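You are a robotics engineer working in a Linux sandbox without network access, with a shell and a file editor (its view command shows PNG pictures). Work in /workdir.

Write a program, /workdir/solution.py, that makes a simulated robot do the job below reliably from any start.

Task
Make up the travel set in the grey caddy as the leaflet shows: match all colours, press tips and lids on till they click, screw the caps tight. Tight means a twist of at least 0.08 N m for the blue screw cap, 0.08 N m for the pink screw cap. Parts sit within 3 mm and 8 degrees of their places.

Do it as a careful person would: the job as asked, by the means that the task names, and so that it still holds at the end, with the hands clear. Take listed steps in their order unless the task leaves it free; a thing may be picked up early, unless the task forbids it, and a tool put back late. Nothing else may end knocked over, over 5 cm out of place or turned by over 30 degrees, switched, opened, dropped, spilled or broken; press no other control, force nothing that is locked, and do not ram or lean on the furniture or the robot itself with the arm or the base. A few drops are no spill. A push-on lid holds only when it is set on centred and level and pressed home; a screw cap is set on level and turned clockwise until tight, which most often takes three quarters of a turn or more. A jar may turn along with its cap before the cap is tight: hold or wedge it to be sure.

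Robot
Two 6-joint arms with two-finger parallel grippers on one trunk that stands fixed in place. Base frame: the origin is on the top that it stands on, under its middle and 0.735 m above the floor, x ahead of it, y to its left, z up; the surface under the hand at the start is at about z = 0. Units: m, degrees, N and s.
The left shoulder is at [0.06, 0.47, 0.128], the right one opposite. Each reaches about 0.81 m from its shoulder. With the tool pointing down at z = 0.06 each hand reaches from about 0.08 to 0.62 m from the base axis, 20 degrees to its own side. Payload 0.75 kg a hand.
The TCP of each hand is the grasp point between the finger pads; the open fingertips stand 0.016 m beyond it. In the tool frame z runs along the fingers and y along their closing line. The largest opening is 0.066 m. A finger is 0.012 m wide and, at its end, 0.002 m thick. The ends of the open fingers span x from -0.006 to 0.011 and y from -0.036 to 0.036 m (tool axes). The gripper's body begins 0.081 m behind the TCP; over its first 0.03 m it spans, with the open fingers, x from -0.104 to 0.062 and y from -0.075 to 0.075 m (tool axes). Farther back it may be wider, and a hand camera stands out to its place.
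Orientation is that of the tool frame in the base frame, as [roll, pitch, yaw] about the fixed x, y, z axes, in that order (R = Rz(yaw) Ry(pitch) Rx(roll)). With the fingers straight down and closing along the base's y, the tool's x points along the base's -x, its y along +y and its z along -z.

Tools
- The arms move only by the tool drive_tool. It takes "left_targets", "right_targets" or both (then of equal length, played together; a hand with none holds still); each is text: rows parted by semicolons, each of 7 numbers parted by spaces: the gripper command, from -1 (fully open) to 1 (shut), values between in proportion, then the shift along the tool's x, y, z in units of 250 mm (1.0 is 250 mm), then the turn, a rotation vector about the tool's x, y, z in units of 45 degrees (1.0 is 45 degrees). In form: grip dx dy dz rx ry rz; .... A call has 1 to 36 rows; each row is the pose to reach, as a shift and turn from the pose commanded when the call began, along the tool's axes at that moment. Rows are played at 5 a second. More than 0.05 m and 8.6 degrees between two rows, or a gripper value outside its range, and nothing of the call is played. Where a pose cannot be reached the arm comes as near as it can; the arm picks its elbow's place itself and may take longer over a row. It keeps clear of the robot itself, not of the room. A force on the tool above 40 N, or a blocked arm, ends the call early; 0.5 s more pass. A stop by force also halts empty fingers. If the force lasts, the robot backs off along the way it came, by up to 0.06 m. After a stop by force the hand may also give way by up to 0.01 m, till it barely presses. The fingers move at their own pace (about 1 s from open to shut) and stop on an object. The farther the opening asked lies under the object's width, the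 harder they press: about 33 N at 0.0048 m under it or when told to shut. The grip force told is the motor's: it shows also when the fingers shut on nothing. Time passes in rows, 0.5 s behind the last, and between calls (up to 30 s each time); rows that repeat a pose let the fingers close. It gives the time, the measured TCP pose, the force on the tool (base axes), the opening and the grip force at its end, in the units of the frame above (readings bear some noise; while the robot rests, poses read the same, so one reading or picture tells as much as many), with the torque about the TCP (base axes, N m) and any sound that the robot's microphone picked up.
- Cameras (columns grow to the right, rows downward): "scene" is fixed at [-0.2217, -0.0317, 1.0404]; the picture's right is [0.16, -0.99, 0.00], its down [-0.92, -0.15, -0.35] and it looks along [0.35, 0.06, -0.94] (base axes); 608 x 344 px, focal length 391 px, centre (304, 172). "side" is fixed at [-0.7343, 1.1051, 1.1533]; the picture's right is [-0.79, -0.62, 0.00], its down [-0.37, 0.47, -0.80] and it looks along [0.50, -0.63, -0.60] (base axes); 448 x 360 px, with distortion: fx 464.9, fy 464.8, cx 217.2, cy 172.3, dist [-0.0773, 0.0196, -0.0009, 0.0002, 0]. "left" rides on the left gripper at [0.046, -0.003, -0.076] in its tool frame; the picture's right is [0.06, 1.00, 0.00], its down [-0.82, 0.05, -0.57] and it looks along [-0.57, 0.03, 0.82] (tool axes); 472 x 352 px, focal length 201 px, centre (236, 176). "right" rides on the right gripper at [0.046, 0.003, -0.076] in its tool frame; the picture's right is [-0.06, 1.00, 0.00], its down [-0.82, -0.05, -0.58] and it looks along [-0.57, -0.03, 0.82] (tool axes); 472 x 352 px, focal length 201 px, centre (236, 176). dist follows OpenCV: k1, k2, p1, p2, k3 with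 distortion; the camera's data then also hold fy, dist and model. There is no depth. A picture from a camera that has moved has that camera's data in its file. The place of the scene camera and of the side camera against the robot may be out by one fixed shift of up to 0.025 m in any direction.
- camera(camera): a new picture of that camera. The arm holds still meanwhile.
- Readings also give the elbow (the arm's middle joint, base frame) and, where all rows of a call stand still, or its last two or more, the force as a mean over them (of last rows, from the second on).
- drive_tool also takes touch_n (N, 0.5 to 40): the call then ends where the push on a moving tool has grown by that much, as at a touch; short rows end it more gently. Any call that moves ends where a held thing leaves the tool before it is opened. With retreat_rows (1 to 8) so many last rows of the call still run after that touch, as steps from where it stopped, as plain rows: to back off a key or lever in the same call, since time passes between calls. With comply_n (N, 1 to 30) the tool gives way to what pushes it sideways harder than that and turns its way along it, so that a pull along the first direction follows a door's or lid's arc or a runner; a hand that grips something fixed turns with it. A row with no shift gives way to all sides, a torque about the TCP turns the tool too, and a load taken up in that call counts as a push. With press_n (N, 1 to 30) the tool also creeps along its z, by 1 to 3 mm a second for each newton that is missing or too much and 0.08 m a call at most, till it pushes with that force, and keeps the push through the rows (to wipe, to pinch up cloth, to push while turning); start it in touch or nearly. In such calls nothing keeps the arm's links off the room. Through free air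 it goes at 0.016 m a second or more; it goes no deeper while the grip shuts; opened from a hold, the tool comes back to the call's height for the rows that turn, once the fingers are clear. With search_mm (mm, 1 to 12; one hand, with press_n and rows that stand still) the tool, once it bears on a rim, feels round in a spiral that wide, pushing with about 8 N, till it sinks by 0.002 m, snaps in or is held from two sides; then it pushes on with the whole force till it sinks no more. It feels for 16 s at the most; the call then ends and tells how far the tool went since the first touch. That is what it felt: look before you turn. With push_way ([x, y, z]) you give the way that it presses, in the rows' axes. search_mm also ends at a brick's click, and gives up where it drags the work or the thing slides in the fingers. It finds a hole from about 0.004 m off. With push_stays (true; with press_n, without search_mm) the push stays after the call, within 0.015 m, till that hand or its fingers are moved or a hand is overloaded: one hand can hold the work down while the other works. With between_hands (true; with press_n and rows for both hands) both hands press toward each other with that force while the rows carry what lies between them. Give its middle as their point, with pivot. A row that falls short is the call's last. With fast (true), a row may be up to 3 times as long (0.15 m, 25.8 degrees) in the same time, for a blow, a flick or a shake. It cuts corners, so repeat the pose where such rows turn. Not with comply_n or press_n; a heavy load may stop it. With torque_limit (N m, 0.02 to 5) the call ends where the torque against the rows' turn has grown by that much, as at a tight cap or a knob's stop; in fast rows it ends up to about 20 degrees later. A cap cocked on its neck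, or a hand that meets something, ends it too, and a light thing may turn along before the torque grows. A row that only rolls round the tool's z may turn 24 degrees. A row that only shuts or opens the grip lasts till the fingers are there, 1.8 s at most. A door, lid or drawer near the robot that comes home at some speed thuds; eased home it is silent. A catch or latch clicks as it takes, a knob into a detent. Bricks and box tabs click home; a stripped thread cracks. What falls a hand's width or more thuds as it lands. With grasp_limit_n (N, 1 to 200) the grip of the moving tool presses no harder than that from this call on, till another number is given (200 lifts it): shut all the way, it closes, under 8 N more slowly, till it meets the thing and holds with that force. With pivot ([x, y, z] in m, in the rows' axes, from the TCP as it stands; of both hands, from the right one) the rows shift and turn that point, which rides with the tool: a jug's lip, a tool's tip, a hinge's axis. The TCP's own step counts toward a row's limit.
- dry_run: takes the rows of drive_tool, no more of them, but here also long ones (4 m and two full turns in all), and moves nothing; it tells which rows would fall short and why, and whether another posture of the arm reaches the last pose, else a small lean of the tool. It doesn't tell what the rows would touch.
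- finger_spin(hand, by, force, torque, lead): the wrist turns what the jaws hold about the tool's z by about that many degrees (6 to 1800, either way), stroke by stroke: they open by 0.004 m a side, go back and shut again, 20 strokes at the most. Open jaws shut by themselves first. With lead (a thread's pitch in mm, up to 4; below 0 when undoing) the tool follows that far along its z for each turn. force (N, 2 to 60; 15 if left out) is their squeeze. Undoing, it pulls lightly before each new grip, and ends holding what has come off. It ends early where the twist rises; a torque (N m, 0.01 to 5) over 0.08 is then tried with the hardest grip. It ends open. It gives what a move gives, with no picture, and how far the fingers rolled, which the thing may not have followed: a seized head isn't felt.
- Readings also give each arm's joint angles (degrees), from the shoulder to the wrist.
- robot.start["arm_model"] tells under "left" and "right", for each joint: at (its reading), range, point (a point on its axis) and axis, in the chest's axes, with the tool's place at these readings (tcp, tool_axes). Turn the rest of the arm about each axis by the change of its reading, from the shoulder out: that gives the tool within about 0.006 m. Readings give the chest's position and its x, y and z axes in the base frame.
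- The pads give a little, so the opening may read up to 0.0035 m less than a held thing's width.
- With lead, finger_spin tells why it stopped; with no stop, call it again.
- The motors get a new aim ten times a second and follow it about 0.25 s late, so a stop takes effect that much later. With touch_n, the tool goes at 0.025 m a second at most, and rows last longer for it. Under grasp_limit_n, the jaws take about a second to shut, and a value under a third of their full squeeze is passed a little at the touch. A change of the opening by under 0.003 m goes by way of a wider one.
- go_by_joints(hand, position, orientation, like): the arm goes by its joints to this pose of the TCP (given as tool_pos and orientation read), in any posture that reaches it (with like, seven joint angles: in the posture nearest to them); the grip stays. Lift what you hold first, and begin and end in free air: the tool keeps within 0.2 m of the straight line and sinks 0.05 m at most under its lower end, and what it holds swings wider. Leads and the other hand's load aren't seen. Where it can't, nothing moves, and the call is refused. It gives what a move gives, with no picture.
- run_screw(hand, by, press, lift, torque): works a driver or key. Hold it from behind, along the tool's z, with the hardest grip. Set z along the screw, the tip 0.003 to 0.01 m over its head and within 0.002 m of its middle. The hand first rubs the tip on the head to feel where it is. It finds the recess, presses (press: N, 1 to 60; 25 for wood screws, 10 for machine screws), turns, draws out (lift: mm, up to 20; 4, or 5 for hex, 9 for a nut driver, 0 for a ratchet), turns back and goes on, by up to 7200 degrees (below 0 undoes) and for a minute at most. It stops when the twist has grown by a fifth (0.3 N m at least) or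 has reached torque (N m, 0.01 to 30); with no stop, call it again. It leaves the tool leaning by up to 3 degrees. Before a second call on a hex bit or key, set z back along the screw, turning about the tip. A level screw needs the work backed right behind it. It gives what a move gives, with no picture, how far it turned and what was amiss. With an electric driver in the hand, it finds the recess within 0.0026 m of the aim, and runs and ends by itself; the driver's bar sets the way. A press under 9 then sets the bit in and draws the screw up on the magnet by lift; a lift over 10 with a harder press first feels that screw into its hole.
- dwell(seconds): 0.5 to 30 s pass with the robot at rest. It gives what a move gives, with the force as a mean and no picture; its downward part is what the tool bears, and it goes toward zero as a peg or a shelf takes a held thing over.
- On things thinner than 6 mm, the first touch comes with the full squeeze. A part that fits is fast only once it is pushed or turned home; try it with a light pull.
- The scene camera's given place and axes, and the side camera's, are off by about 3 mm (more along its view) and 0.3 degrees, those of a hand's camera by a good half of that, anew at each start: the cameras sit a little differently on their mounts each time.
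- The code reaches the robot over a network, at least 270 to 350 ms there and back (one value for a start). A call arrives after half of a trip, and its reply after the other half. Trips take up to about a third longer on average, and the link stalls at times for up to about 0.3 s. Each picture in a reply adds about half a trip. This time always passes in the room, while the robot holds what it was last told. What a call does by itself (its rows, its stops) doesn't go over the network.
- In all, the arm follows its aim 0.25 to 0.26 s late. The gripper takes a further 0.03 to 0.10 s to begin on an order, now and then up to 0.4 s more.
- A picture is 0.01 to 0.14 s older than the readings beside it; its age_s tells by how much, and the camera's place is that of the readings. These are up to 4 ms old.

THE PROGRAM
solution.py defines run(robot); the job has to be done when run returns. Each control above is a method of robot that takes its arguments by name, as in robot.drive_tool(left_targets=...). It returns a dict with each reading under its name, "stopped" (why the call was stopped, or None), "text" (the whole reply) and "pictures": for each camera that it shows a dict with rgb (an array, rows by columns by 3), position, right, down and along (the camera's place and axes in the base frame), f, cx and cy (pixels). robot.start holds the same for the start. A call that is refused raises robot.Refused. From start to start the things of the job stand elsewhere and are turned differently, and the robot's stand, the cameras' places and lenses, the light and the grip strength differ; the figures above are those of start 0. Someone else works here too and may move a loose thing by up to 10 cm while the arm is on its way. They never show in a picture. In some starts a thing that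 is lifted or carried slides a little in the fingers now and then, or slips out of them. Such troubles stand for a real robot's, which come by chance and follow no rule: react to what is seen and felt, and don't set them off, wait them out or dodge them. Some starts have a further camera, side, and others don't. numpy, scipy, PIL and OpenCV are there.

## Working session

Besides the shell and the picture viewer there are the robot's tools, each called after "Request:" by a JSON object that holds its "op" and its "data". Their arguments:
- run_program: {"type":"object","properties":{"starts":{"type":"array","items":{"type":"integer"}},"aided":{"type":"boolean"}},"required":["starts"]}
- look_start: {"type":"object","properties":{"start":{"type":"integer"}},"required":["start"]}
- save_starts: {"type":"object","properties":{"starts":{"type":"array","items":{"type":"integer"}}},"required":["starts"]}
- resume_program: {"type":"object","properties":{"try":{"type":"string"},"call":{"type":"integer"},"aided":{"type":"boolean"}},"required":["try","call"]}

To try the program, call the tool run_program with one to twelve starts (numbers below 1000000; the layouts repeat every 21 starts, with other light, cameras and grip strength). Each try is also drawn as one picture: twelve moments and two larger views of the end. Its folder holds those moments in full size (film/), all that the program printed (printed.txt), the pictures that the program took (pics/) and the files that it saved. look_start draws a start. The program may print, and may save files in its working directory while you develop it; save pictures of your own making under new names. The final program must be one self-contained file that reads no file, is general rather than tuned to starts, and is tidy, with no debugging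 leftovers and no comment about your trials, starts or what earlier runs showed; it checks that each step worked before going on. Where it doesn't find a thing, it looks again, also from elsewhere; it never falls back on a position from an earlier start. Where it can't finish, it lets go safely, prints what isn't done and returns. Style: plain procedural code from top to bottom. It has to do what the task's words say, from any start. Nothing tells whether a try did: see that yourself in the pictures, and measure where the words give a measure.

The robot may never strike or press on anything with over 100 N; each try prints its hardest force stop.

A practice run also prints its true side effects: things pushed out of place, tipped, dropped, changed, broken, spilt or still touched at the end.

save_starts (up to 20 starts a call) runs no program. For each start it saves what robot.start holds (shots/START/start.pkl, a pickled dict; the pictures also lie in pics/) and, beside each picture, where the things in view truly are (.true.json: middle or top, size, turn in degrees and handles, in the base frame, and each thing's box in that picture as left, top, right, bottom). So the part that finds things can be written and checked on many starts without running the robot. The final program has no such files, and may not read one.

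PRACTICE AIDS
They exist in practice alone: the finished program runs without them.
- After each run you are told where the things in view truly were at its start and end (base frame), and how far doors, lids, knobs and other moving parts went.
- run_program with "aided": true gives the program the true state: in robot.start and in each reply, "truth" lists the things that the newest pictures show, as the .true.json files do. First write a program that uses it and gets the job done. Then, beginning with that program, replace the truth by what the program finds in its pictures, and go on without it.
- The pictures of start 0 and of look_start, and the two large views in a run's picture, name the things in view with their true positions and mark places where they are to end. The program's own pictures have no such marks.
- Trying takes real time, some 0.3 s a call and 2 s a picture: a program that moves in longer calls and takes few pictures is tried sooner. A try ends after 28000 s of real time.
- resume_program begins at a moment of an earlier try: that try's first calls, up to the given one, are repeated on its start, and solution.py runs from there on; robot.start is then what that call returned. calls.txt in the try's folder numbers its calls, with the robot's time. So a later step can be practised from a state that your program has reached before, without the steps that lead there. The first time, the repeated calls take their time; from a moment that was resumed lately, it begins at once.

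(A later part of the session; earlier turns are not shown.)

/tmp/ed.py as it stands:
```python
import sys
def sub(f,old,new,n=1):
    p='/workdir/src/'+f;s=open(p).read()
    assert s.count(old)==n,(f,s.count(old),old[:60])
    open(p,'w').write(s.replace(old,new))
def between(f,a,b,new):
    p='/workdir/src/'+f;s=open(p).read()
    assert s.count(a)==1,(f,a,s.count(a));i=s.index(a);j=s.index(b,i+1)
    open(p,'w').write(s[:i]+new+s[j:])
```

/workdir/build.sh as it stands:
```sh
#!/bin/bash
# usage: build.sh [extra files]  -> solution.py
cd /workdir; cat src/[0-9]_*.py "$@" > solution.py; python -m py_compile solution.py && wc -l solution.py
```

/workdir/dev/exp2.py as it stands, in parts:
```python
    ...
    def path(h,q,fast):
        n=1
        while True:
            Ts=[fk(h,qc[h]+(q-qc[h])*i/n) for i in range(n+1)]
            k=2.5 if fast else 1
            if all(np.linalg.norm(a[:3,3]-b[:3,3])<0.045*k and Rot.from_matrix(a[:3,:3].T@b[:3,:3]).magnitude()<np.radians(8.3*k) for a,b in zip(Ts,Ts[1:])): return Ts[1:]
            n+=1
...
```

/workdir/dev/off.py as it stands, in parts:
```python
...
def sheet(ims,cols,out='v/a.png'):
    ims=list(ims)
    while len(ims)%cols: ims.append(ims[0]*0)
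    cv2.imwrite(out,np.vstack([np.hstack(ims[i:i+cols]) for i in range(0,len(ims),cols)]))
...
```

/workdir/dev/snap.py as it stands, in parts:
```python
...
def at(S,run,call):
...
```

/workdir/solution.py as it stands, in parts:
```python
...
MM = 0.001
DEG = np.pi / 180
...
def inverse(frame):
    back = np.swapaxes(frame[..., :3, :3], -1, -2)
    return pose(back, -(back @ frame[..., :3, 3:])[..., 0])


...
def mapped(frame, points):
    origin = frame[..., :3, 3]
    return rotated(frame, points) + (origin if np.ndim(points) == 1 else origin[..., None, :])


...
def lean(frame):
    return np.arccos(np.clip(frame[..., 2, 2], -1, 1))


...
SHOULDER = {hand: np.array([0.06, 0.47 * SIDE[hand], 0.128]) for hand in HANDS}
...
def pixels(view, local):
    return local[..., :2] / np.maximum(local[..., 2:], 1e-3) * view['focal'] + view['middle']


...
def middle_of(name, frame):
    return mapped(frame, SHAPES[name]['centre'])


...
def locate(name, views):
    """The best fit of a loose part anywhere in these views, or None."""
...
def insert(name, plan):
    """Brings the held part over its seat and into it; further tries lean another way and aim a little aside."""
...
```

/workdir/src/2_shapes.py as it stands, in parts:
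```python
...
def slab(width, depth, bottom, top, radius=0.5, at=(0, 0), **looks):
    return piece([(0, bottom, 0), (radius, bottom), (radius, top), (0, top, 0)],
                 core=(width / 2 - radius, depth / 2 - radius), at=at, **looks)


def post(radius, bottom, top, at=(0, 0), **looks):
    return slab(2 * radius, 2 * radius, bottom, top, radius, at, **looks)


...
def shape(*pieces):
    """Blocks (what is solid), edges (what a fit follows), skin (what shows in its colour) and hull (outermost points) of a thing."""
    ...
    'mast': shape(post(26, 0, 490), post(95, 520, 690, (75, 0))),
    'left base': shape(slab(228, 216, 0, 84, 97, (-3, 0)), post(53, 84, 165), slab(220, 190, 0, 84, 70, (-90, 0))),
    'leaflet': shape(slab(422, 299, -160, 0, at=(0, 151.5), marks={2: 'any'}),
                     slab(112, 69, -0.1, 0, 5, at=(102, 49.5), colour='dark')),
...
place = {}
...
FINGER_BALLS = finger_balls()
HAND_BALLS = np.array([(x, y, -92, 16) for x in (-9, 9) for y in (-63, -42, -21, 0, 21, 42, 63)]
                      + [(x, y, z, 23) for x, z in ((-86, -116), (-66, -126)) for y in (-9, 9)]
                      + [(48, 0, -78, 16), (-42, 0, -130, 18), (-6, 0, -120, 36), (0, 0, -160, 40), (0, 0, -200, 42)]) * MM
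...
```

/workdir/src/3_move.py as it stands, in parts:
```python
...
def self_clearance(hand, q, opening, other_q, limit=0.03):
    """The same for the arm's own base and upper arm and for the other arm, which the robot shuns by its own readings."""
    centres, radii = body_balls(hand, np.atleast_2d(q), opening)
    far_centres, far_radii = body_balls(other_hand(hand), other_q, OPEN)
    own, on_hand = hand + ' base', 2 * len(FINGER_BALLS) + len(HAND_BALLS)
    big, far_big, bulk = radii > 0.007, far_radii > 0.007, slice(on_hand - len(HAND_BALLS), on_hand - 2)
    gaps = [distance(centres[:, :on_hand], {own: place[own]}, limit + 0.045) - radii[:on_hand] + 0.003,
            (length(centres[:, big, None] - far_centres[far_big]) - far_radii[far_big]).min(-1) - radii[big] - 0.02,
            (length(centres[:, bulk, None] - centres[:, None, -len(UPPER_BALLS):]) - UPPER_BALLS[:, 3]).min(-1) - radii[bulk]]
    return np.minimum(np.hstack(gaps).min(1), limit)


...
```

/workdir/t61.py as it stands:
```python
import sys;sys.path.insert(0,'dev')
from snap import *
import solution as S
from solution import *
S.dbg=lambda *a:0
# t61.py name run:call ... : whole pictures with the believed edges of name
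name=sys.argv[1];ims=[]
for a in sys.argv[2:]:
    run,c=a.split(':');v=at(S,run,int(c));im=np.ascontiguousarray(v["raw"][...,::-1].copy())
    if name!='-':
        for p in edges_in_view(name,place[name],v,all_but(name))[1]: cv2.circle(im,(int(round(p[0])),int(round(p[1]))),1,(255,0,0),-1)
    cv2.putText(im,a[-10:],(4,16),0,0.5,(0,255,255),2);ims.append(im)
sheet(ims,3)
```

View /workdir/v/a.png

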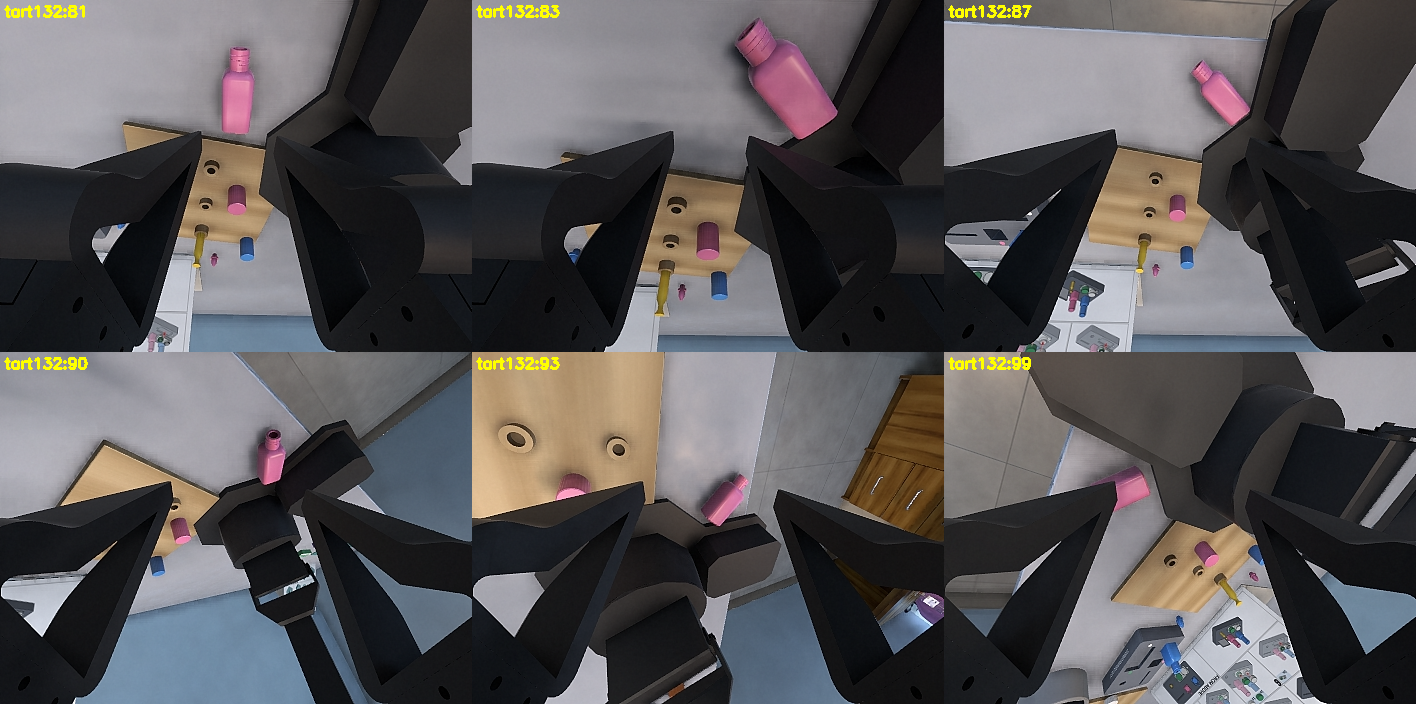

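```bash
cd /workdir; cat src/6_plan.py
```

```text
# ---------------------------------------------------------------- planning grasps

FINGERTIP, PAD_MIDDLE = 16 * MM, 2.5 * MM
ROUND, SQUARE, DIAGONAL = tuple(range(0, 360, 15)), (0, 90, 180, 270), (45, 135, 225, 315)
CROSSWISE = tuple(spin for spin in ROUND if not 45 < spin % 180 < 135)
# Where each kind of part may be pinched: x, z, how far behind the fingertips, the width there, and the closing lines about its axis.
PINCHES = {'bottle': ((0, 38, 7, 26, SQUARE), (0, 34, 4, 26, SQUARE), (0, 34, 4, 32.5, DIAGONAL)),
           'tip': ((0, 15.5, 3, 11, ROUND), (0, 17, 2, 11, ROUND), (0, 8, 4, 14.5, ROUND)),
           'cap': ((0, 21, 8, 23, ROUND), (0, 19, 4, 23, ROUND)),
           'lid': ((0, 6.5, 4, 29, ROUND), (0, 5.5, 1.5, 29, ROUND)),
           'case': ((18, 14, 2.5, 24, CROSSWISE), (-18, 14, 2.5, 24, CROSSWISE)),
           'mirror': ((0, 33, 7, 4, (0, 180)), (0, 45, 7, 4, (0, 180)), (0, 38, -1, 48, (90, 270))),
           'applicator': ((0, 36, 6, 12, ROUND), (0, 36, 2, 12, ROUND))}
SLANTS = np.arange(-168, 169, 12) * DEG
# A mirror that has fallen flat may go in any of these ways round.
MIRROR_TWINS = shift(z=0.029) @ turn(X, np.pi * np.array([0, 0, 1, 1])) @ turn(Z, np.pi * np.array([0, 1, 0, 1])) @ shift(z=-0.029)
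# What it costs to set a part down on the way and take it anew.
DETOUR = 2.0


def hold_of(pinch, slant, spin):
    """A part's pose in the tool frame."""
    x, z, inset = np.array(pinch[:3]) * MM
    return shift(PAD_MIDDLE, 0, FINGERTIP - inset) @ turn(Y, np.pi + slant) @ turn(Z, -spin) @ shift(-x, 0, -z)


def comfort(hand, tools, opening, things, leeway=0.0):
    """For each series of tool poses, a cost that grows near limits and obstacles (inf: impossible)."""
    q = joints_for(hand, tools)
    spare = np.minimum(q - JOINT_RANGE[0], JOINT_RANGE[1] - q) / DEG
    cost = (np.clip(1 - spare / [12, 12, 28, 20, 25, 15], 0, 1) ** 2).sum(-1).max(-1) * 3
    cost[~(spare + leeway / 2 > [4, 4, 6, 4, 4, 4]).all((-1, -2))] = np.inf
    cost[~(abs(np.diff(q, axis=-2)) < 35 * DEG).all((-1, -2))] = np.inf
    body = {name: frame for name, frame in things.items() if name in FURNITURE and name != 'table' or name == 'leaflet'}
    floor = {name: frame for name, frame in things.items() if name in ('table', 'caddy', *HOLDERS)}
    rest = {name: frame for name, frame in things.items() if name not in body and name not in floor}
    for group, least, ample in ((floor, -0.3, 2.5), (rest, 1, 7), (body, 3, 16), (None, 0, 18)):
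        good = np.isfinite(cost)
        if good.any():
            flat = q[good].reshape(-1, 6)
            if group is None:
                gaps = self_clearance(hand, flat, opening, home(other_hand(hand)), ample * MM)
            else:
                gaps = clearance(hand, flat, opening, group, None, ample * MM)
            gaps = gaps.reshape(good.sum(), -1).min(1) / MM
            cost[good] += np.where(gaps + leeway < least, np.inf, 3 * ((ample - gaps) / (ample - least)) ** 2)
    return cost


def cheapest(hand, tools, openings, things, leeway=0.0):
    """Cost of each series of tool poses with the best of the openings (each with its own cost), and that opening."""
    costs = np.array([comfort(hand, tools, opening, things, leeway) + extra for opening, extra in openings])
    return costs.min(0), np.array(openings)[costs.argmin(0), 0]


def approach(grasp):
    """Tool poses on the way to a grasp, from the last look on, and up again."""
    return np.stack([grasp @ shift(z=-0.04), grasp @ shift(z=-0.018), grasp, raised(grasp, 0.025), raised(grasp, 0.06)], -3)


def grasps_of(name, frame, hand, things, leeway=0.0):
    """The ways in which the hand can take a part that lies so."""
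    grasps, twins = [], MIRROR_TWINS if name == 'mirror' and abs(frame[Z, Z]) < 0.7 else [pose()]
    for twin, (rank, pinch) in product(twins, enumerate(PINCHES[kind(name)])):
        width, spins = pinch[3] * MM, np.array(pinch[4]) * DEG
        finger = FINGER_BALLS + [0, width / 2, 0, 0]
        balls = np.vstack([finger, finger * [1, -1, 1, 1], HAND_BALLS])
        holds = hold_of(pinch, SLANTS[:, None], spins)
        tools = frame @ twin @ inverse(holds)
        fits = (tools[..., Z, Z] < -0.45) & (abs(tools[..., Z, Y]) < 0.4)
        fits[fits] = (depth_outside(name, holds[fits], balls[:, :3]) - balls[:, 3]).min(-1) > -0.6 * MM
        tools = tools[fits]
        tight = -(depth_outside(name, holds[fits], balls[:, :3] + [0, 0, 0.002]) - balls[:, 3]).min(-1) / MM
        costs, openings = cheapest(hand, approach(tools), ((width + 0.018, 0), (width + 0.011, 0.6), (width + 0.006, 1.8)), things, leeway)
        costs += (lean(tools @ turn(X, np.pi)) / (40 * DEG)) ** 2 + (tools[:, Z, Y] / 0.2) ** 2 + 0.3 * rank ** 3 + np.clip(tight - 0.6, 0, 1)
        for tried_name, tried_tool in session['tried']:
            near = length((tools - tried_tool)[:, :3].reshape(-1, 12) * ([1, 1, 1, 30] * 3))
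            costs += 3 * (tried_name == name) * np.exp(-(near / 0.7) ** 2)
        for cost, opening, slant, spin in zip(costs, openings, *np.nonzero(fits)):
            if np.isfinite(cost):
                grasps.append({'cost': cost, 'effort': cost + leeway, 'hand': hand, 'pinch': pinch, 'slant': SLANTS[slant],
                               'spin': spins[spin], 'opening': opening, 'twin': twin})
    return grasps


def best_plan(name, grasps, goal, depth, things):
    """The best of the grasps for setting the part down at the goal, coming from depth above it; None if none will do."""
    step = SYMMETRY.get(kind(name), 15) * DEG
    known, best = {}, None
    for grasp in sorted(grasps, key=lambda grasp: grasp['cost']):
        cost = grasp['cost'] + ((grasp['slant'] - 4 * DEG) / (45 * DEG)) ** 2 * (depth > 0)
        if best and cost >= best['cost'] or depth > 0 and abs(grasp['slant']) > 90 * DEG:
            continue
        spin = (grasp['spin'] + 1e-6) % step
        key = grasp['hand'], grasp['pinch'], grasp['slant'], round(spin, 3)
        if key not in known:
            width, turns = grasp['pinch'][3] * MM, np.arange(0, 359 * DEG, step)
            tools = goal @ turn(Z, turns) @ inverse(hold_of(grasp['pinch'], grasp['slant'], spin))
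            series = np.stack([raised(tools, height) for height in (0, depth / 2 + 0.01, depth + 0.025, depth + 0.06)], 1)
            costs, releases = cheapest(grasp['hand'], series, ((width + 0.01, 0), (width + 0.005, 0.5)), things)
            costs += (tools[:, Z, Y] / 0.2) ** 2 + (depth == 0) * (lean(tools @ turn(X, np.pi)) / (40 * DEG)) ** 2
            known[key] = costs.min(), releases[costs.argmin()], turns[costs.argmin()]
        extra, release, turned = known[key]
        if cost + extra < (best['cost'] if best else np.inf):
            best = {**grasp, 'cost': cost + extra, 'release': release, 'turn': turned + spin - grasp['spin']}
    return best


def free_spots(name, hand, shared=False):
    """Open, level places that the hand reaches with ease, or that lie toward the other hand; the best first."""
    grid = np.mgrid[0.0:0.44:0.02, -0.1 if shared else 0.08:0.44:0.02, 0:1].reshape(3, -1).T * [1, SIDE[hand], 1]
    around = ground(grid[:, None] + rotated(turn(Z, np.arange(0, 360, 30) * DEG), [0.045, 0, 0]))
    grid[:, Z] = around.max(1)
    room = distance(grid + 0.012 * UP, all_but(name, 'table', *HOLDERS), 0.1)
    level = (np.ptp(around, axis=1) == 0) & (distance(grid + 0.004 * UP, all_but(name, 'table'), 0.01) > 0.003)
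    for board in HOLDERS:
        if board in place:
            posts = mapped(place[board], np.c_[SHAPES[board]['blocks'][1:, :2], np.zeros(3)])
            level &= length((grid[:, None] - posts)[..., :2]).min(1) > 0.05
    awkward = length(grid - SHOULDER[other_hand(hand)]) if shared else 0.4 * abs(length((grid - SHOULDER[hand])[:, :2]) - 0.3)
    merit = room - awkward - ~level
    spots = []
    for k in np.argsort(-merit):
        if len(spots) < 2 and level[k] and room[k] > 0.04 and all(length(grid[k] - spot) > 0.08 for spot in spots):
            spots.append(grid[k])
    return spots


def resting_poses(name, spot):
    """The ways in which a part can be left on this spot."""
    frames = []
    for tilt in RESTS[kind(name)][0][:2]:
        span = 360 if tilt or name == 'case' else 1
        frames += list(turn(Z, np.arange(0, span, 40) * DEG) @ turn(X, tilt * DEG) @ shift(*-SHAPES[name]['centre']))
    return [shift(*spot) @ raised(frame, -mapped(frame, SHAPES[name]['hull'])[:, Z].min()) for frame in frames]


def plan_for(name, aside=False):
    """How to bring the part to its seat or, where that is awkward, first to a better place (its 'stop'); None if there is no way."""
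    if kind(name) not in SYMMETRY:
        axis = place[name][:3, Z]
        place[name] = shift(*place[name][:3, 3]) @ turn(Z, np.arctan2(axis[Y], axis[X])) @ turn(Y, lean(place[name]))
    things, detour = all_but(name), DETOUR * (1 + 2 * session['moved'].count(name))
    seat, depth = None if aside else seat_of(name), SEATS[name][2] * MM
    # A part that seems to lie a little above or under the ground is on it, so the fingers have that much room.
    frame = dropped(name, place[name])
    frame = frame if abs(frame - place[name])[Z, 3] < 0.0045 else place[name]
    for leeway in (0, 2, 4.5):
        grasps = {hand: grasps_of(name, frame, hand, things, leeway) for hand in HANDS}
        best = None if aside else best_plan(name, grasps['left'] + grasps['right'], seat, depth, things)
        for hand in sorted(HANDS, key=lambda hand: -SIDE[hand] * place[name][Y, 3]):
            if not grasps[hand] or best and best['cost'] < min(grasp['cost'] for grasp in grasps[hand]) + detour:
                continue
            spots = free_spots(name, hand) + free_spots(name, hand, shared=True)[:session['moved'].count(name)]
            for stop in (stop for spot in spots for stop in resting_poses(name, spot)):
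                first = best_plan(name, grasps[hand], stop, 0, things)
                if not first or best and first['cost'] + detour > best['cost']:
                    continue
                second = {'cost': 0} if aside else (best_plan(name, grasps_of(name, stop, hand, things), seat, depth, things)
                                                    or best_plan(name, grasps_of(name, stop, other_hand(hand), things), seat, depth, things))
                cost = first['cost'] + detour + (second['cost'] if second else 30)
                if not best or cost < best['cost']:
                    best = {**first, 'cost': cost, 'stop': stop}
        if best:
            return best
    return None


def pushers(name, way):
    """Costs, hands and tool poses with which the shut fingertips stand right behind the part, ready to push it this way."""
    frame, things = dropped(name, place[name]), all_but(name)
    spots = mapped(frame, SHAPES[name]['hull'][::3]) - 0.004 * way - 0.002 * UP
    spots[:, Z] = np.maximum(spots[:, Z], ground(spots) + 0.002)
    spots = spots[(distance(spots + 0.002 * UP, {**things, name: frame}, 0.01) > 0.002)
                  & (depth_outside(name, frame, spots + 0.007 * way + 0.002 * UP) < 0)]
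    levers = spots - middle_of(name, frame)
    costs = (np.cross(levers, way)[:, Z] / 0.012) ** 2 + ((spots[:, Z] - ground(spots)) / 0.009) ** 2
    yaw, pitch, roll = np.mgrid[0:360:45, -25:26:25, -25:26:25].reshape(3, -1)
    attitudes = pointing_down(0, 0, 0, yaw + np.arctan2(way[Y], way[X]) / DEG, pitch, roll) @ shift(-PAD_MIDDLE, 0, -FINGERTIP)
    tools = pose(position=spots)[:, None] @ attitudes
    costs = costs[:, None] + (pitch ** 2 + roll ** 2) / 35 ** 2 + 0.5 * (yaw % 180 != 90)
    balls = np.vstack([FINGER_BALLS, FINGER_BALLS * [1, -1, 1, 1]])
    fits = (distance(mapped(tools, balls[:, :3]), {**things, name: frame}, 0.02) - balls[:, 3]).min(-1, initial=1) > -0.5 * MM
    tools, costs = tools[fits], costs[fits]
    series = np.stack([raised(tools, 0.04), raised(tools, 0.015), tools, shift(*0.015 * way) @ tools], 1)
    options = [(cost, hand, tool) for hand in HANDS for cost, tool in zip(costs + comfort(hand, series, SHUT, things, 2), tools)]
    return sorted((option for option in options if np.isfinite(option[0])), key=lambda option: option[0])


def plan_shove(name, limit):
    """The hand, tool pose and step that push a hemmed-in part toward where it can be taken; None if all that costs over the limit."""
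    if limit < 2 or name in HELD_UPRIGHT and lean(place[name]) < 30 * DEG:
        return None
    things, best = all_but(name), (limit, None)
    hull = mapped(dropped(name, place[name]), SHAPES[name]['hull']) + 0.002 * UP
    touch = np.clip(distance(hull, things, 0.01).min(), -3 * MM, 0) - 0.5 * MM
    for way in rotated(turn(Z, heading(place['caddy']) + np.arange(0, 360, 15) * DEG), [1, 0, 0]):
        steps = np.arange(0.005, 0.125, 0.005)[:, None] * way
        steps = steps[np.cumprod(distance(hull + steps[:, None], things, 0.01).min(1) > touch, dtype=bool)][3::4]
        for cost, hand, tool in pushers(name, way)[:1] if len(steps) else ():
            cost += 2 * sum(tried == name and length((tool - other)[:3, 3]) < 0.012 for tried, other in session['tried'])
            reached = np.isfinite(comfort(hand, (pose(position=steps) @ tool)[:, None], SHUT, things, 2))
            for step in steps[np.cumprod(reached, dtype=bool)]:
                effort = cost + length(step) / 0.02
                grasps = grasps_of(name, dropped(name, shift(*step) @ place[name]), hand, things) if effort < best[0] else []
                effort = min([effort + grasp['cost'] for grasp in grasps] + [cost + 22 - length(step) / 0.015])
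                best = min(best, (effort, (hand, tool, step)), key=lambda option: option[0])
    return best[1]


def overhead(hand, tool, opening):
    """Joint angles above this tool pose: clear of any part, as far as the arm can rise there."""
    low = clearance(hand, joints_for(hand, tool), opening, {'table': pose()}, load_of(hand), SAFE_HEIGHT)[0]
    tools = raised(tool, (SAFE_HEIGHT - low) * np.linspace(1, 0, 6))
    good = np.isfinite(comfort(hand, tools[:, None], opening, all_but(arms[hand]['part'])))
    return joints_for(hand, tools[good.argmax() if good.any() else -1])


def viewpoints(point, taken):
    """Hands and joint angles for a look at the point; the best come first, and differ most from the views taken."""
    yaw, pitch, roll = np.mgrid[0:360:30, -25:26:25, -25:26:25].reshape(3, -1)
    tools = pointing_down(*point, yaw, pitch, roll) @ shift(0.026, 0, -0.14)
    tools = raised(tools, np.maximum(SAFE_HEIGHT + 0.025 - tools[:, Z, 3], 0))
    options = []
    for hand in HANDS:
        q, cameras = joints_for(hand, tools), tools @ arms[hand]['mount']
        costs = comfort(hand, tools[:, None], OPEN, place) + 0.3 * abs(q - arms[hand]['q']).max(1) + (not parked(other_hand(hand)))
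        for view in taken:
            costs += 3 * np.exp(-(length(cameras[:, :3, 3] - view['camera'][:3, 3]) / 0.1) ** 2)
        for k in np.flatnonzero(np.isfinite(costs)):
            options.append((costs[k] + 5 * hidden({'camera': cameras[k]}, point[None] + 0.03 * UP, all_but(*SEATS))[0], hand, q[k]))
    return [option[1:] for option in sorted(options, key=lambda option: option[0])]
```

```bash
cd /workdir; export OMP_NUM_THREADS=1 OPENBLAS_NUM_THREADS=1; cat > t112.py <<'EOF'
import sys;sys.path.insert(0,'dev')
from snap import *
import solution as S
from solution import *
S.dbg=lambda *a:0
ims=[]
for c in (81,87,90,93,99,102):
    v=at(S,'035_start132',c);im=np.ascontiguousarray(v["raw"][...,::-1].copy())
    im=(255*(im/255.)**0.55).astype(np.uint8)
    im=cv2.resize(im,None,fx=1.4,fy=1.4)
    def P(p):
        l=mapped(inverse(v['camera']),np.array(p,float));return tuple(((pixels(v,l)+.5)*1.4).astype(int)),l[2]
    for x in np.arange(-140,141,20):
        for y in np.arange(-120,121,20):
            p,z=P(SHOULDER['left']*[1,1,0]+[x*MM,y*MM,0])
            if z>0.03: cv2.circle(im,p,3 if x%100==0 and y%100==0 else 1,(0,0,255) if x==0 or y==0 else (0,255,0),-1)
    cv2.putText(im,str(c),(4,16),0,0.5,(0,255,255),2);ims.append(im)
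sheet(ims,3)
EOF
python t112.py
```

```text
(no output)
```

View /workdir/v/a.png

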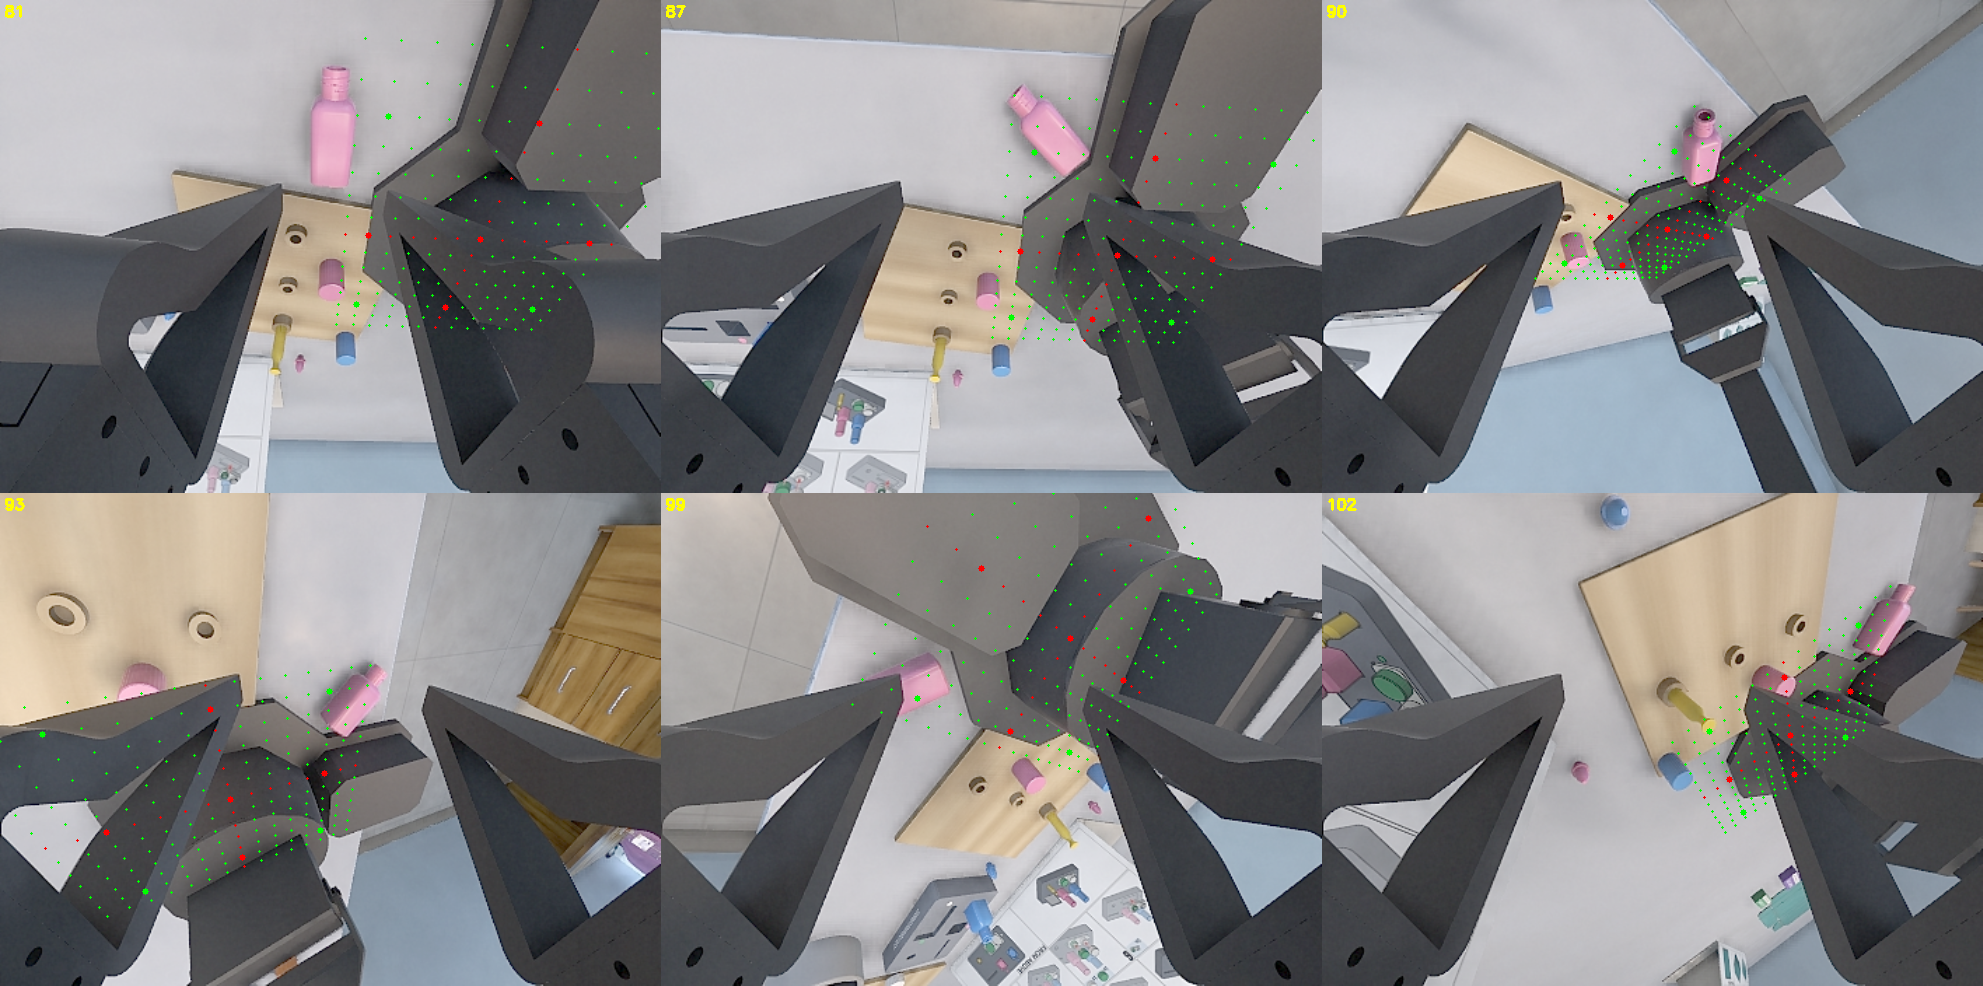

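```bash
cd /workdir; export OMP_NUM_THREADS=1 OPENBLAS_NUM_THREADS=1; cat > /tmp/e2.py <<'EOF'
import sys;sys.path.insert(0,'/tmp')
from ed import *
sub('2_shapes.py','''    'left base': shape(slab(228, 216, 0, 84, 97, (-3, 0)), post(53, 84, 165), slab(220, 190, 0, 84, 70, (-90, 0))),
''','''    'left base': shape(slab(196, 196, 0, 6, 85), slab(160, 100, 0, 6, at=(-130, 0)), post(56, 6, 165), slab(140, 76, 6, 70, 15, (-135, 0))),
    'base guard': shape(slab(228, 216, 0, 84, 97, (-3, 0)), post(53, 84, 165), slab(220, 190, 0, 84, 70, (-90, 0))),
''')
sub('3_move.py','''    own, on_hand = hand + ' base', 2 * len(FINGER_BALLS) + len(HAND_BALLS)
''','''    own, on_hand = {'base guard': place[hand + ' base']}, 2 * len(FINGER_BALLS) + len(HAND_BALLS)
''')
sub('3_move.py',"{own: place[own]}","own")
EOF
python /tmp/e2.py; ./build.sh dev/rec.py dev/aid.py; cat > t113.py <<'EOF'
import sys;sys.path.insert(0,'dev')
from snap import *
import solution as S
from solution import *
S.dbg=lambda *a:0
np.set_printoptions(precision=1,suppress=True)
run,name=sys.argv[1:3];vs=[]
for c in sys.argv[3:]:
    vs.append(at(S,run,int(c)));f=locate(name,vs)
    print(c,f and (middle_of(name,f['pose'])/MM,lean(f['pose'])/DEG,f['share'],f['filled'],f['count'],f['views']))
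EOF
python t113.py 035_start132 "pink bottle" 87 90 93 96
```

```text
2515 solution.py
87 (array([-60.6, 374.5,  12.2]), np.float64(90.01673587665707), np.float64(0.968488563802298), np.float64(0.9961094106940959), np.float64(81.49334054292093), 1)
90 (array([-60.9, 374.2,  14.5]), np.float64(89.79211460280465), np.float64(0.9474050787837863), np.float64(0.9766054221597182), np.float64(155.86305641443823), 2)
93 (array([-60.8, 374.2,  13.9]), np.float64(89.81996427005026), np.float64(0.9540046548398151), np.float64(0.9785436217497073), np.float64(224.0693917464218), 3)
96 (array([-60.8, 374.2,  14.2]), np.float64(89.7864830723599), np.float64(0.9423898661876419), np.float64(0.96484872338231), np.float64(268.9173640925485), 4)
```

```bash
cd /workdir; awk -F'[][ ]' '$2>=205 && $2<=256' runs/035_start130/dbg.txt | grep -v "trim\|twist\|dip\|slide\|straight\|sink\|lower\|review" | cut -c1-200 | head -50;  awk -F'[][ ]' '$2>=186 && $2<=200' runs/035_start133/dbg.txt | grep -v "trim\|twist\|dip\|slide\|straight\|sink\|lower\|review" | cut -c1-200 | head -20
```

```text
[207 351]   loose blue tip 0.81 45.46 [0.1 0.4 0.8 0.1 0.0 -0.2] tilt 104.03
[209 353]   loose blue tip 0.66 77.97 [0.2 -0.2 -0.1 0.1 -0.0 -0.3] tilt 104.07
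[212 356]   loose blue tip 0.71 132.99 [-0.1 -0.0 0.2 0.0 -0.1 0.1] tilt 104.13
[213 360]     squeeze 5 9.60 0.10
[214 361]     squeeze 200 9.60 -0.50
[214 361]   gripped 9.60
[214 361]   hold [1.1 -0.0 -0.9 0.4 -0.2 0.0]
[215 361]   held blue tip 0.70 46.21 [1.5 0.2 0.1 -0.0 0.0 0.2]
[218 367]   held blue tip 0.42 28.50 [0.1 -0.0 0.0 -0.0 0.0 0.1]
[218 367]   caddy False 0.70 40.19 [4.4 0.3 0.9 -0.8 -1.0 -2.8]
[218 367]   host blue bottle 0.00 0.00 [0.0 0.0 0.0 0.0 0.0 0.0]
[218 367]   way [0.2 -1.0 0.0] [0.2 -1.0 -0.0]
[221 371]   held blue tip 0.29 19.73 [0.0 0.1 -0.0 -0.0 0.0 0.0]
[221 371]   SLID 0.54 36.38 [0.0 0.0 -1.5 -0.1 -0.1 0.0]
[221 371]   caddy False 0.37 64.71 [-2.2 0.7 0.4 0.2 1.4 -0.5]
[221 371] TROUBLE blue tip the caddy is not where it was
[224 378]   held blue tip 0.77 51.84 [0.4 0.1 0.0 -0.0 0.1 0.2]
[226 382]   down [1.2 -0.6 19.0 -0.0 0.1 0.0] 0.80
[227 384]   down [-0.4 0.2 7.7 -0.1 0.2 -0.1] 1.90
[228 385]   down [-0.0 -0.2 2.6 -0.1 -0.0 0.2] 2.50
[229 387]   down [-0.2 -0.3 0.1 -0.0 0.2 0.2] 6.30
[233 391] ==  blue tip loose
[236 396]   caddy False 0.91 275.55 [-4.2 -0.4 0.0 -0.0 -0.1 2.8]
[236 396] ==  blue tip loose
[236 396] PLAN blue tip cost=6.04 effort=2.67 hand=left slant=1.47 spin=0.00 opening=0.03 release=0.02 turn=5.76 (0 17 2 11) from [320.1 319.2 6.3] 104.21
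[236 396] SHOVE None
[240 403]   loose blue tip 0.89 49.86 [0.0 0.4 0.1 -0.2 -0.1 -0.2] tilt 104.05
[242 405]   loose blue tip 0.84 99.59 [-0.1 -0.1 -0.1 0.1 0.0 0.1] tilt 104.10
[245 409]   loose blue tip 0.80 148.36 [-0.1 0.1 -0.3 0.0 0.0 -0.0] tilt 104.16
[246 412]     squeeze 5 10.00 0.50
[247 414]     squeeze 200 9.60 0.20
[247 414]   gripped 9.60
[247 414]   hold [-0.3 0.0 -0.6 0.2 -0.0 0.0]
[248 414]   held blue tip 0.81 54.20 [0.5 0.1 0.0 -0.0 0.1 0.1]
[251 420]   held blue tip 0.41 27.09 [0.4 0.1 0.0 -0.0 0.0 -0.0]
[251 420]   caddy False 0.64 35.05 [4.1 -1.6 0.9 -0.2 -0.8 -3.0]
[251 420]   host blue bottle 0.00 0.00 [0.0 0.0 0.0 0.0 -0.0 0.0]
[251 420]   way [0.2 -1.0 0.0] [0.2 -1.0 -0.0]
[254 423]   held blue tip 0.43 28.16 [0.3 0.1 0.0 -0.0 0.0 0.0]
[254 423]   caddy False 0.29 46.11 [1.3 7.9 1.6 0.6 0.8 -0.9]
[254 423] TROUBLE blue tip the caddy is not where it was
[188 275]   loose blue tip 0.56 102.34 [-0.1 0.0 -0.1 0.0 -0.0 -0.0] tilt 103.94
[189 278]     squeeze 5 9.30 0.40
[190 279]     squeeze 200 9.00 -0.30
[190 279]   gripped 9.00
[190 279]   hold [-3.0 -0.0 2.5 0.5 -0.8 -0.2]
[191 279]   held blue tip 0.64 33.61 [-0.7 0.0 -0.0 0.0 -0.1 0.1]
[194 288]   held blue tip 0.74 38.51 [-0.8 0.3 -0.1 -0.0 -0.1 -0.0]
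[194 288]   caddy False 0.46 67.38 [1.7 -0.7 5.4 -1.2 0.0 0.4]
[194 288] TROUBLE blue tip the caddy is not where it was
[197 296]   held blue tip 0.78 40.89 [-1.2 0.2 -0.1 -0.0 -0.1 0.0]
[199 299]   down [1.5 0.6 19.7 -0.1 -0.2 -0.4] 1.30
[200 301]   down [-0.1 0.4 7.6 -0.1 -0.2 -0.4] 1.50
```

```bash
cd /workdir; export OMP_NUM_THREADS=1 OPENBLAS_NUM_THREADS=1; python t61.py caddy 035_start130:218 035_start130:221 035_start130:251 035_start130:254 035_start133:194 035_start124:373; awk -F'[][ ]' '$2>=362 && $2<=376' runs/035_start124/dbg.txt | grep -v "trim\|twist\|dip\|slide\|straight\|sink\|lower\|review" | cut -c1-200 | head -20
```

```text
[362 588]   loose pink cap 0.71 228.20 [-0.0 0.0 0.3 -0.1 0.0 -0.1] tilt 89.67
[363 590]     squeeze 200 21.10 0.30
[363 590]   gripped 21.10
[363 590]   hold [-0.4 0.0 0.4 0.1 0.0 0.0]
[364 590]   held pink cap 0.58 65.66 [-0.0 -0.0 0.1 0.0 -0.0 -0.1]
[367 597]   held pink cap 0.33 37.36 [-0.2 -0.3 0.1 -0.0 -0.1 0.1]
[367 597]   caddy False 0.00 0.00 [0.0 0.0 0.0 0.0 0.0 0.0]
[367 597]   way [0.2 1.0 0.0] [0.2 1.0 -0.0]
[369 599]   held pink cap 0.35 39.04 [-0.3 -0.2 0.0 -0.0 -0.1 -0.0]
[369 599]   SLID 0.53 59.91 [0.5 -0.4 -1.4 -0.0 -0.1 0.0]
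[369 599]   caddy False 0.00 0.00 [0.0 0.0 0.0 0.0 -0.0 0.0]
[373 604]   held pink cap 0.51 53.73 [0.0 -0.0 -0.0 -0.0 -0.0 -0.0]
[373 604]   caddy False 0.45 10.50 [-1.9 3.2 -0.5 -0.1 0.1 0.7]
[373 604] TROUBLE pink cap the seat of the pink cap does not show
[376 611]   held pink cap 0.71 79.95 [0.2 0.0 -0.1 0.0 0.2 0.0]
```

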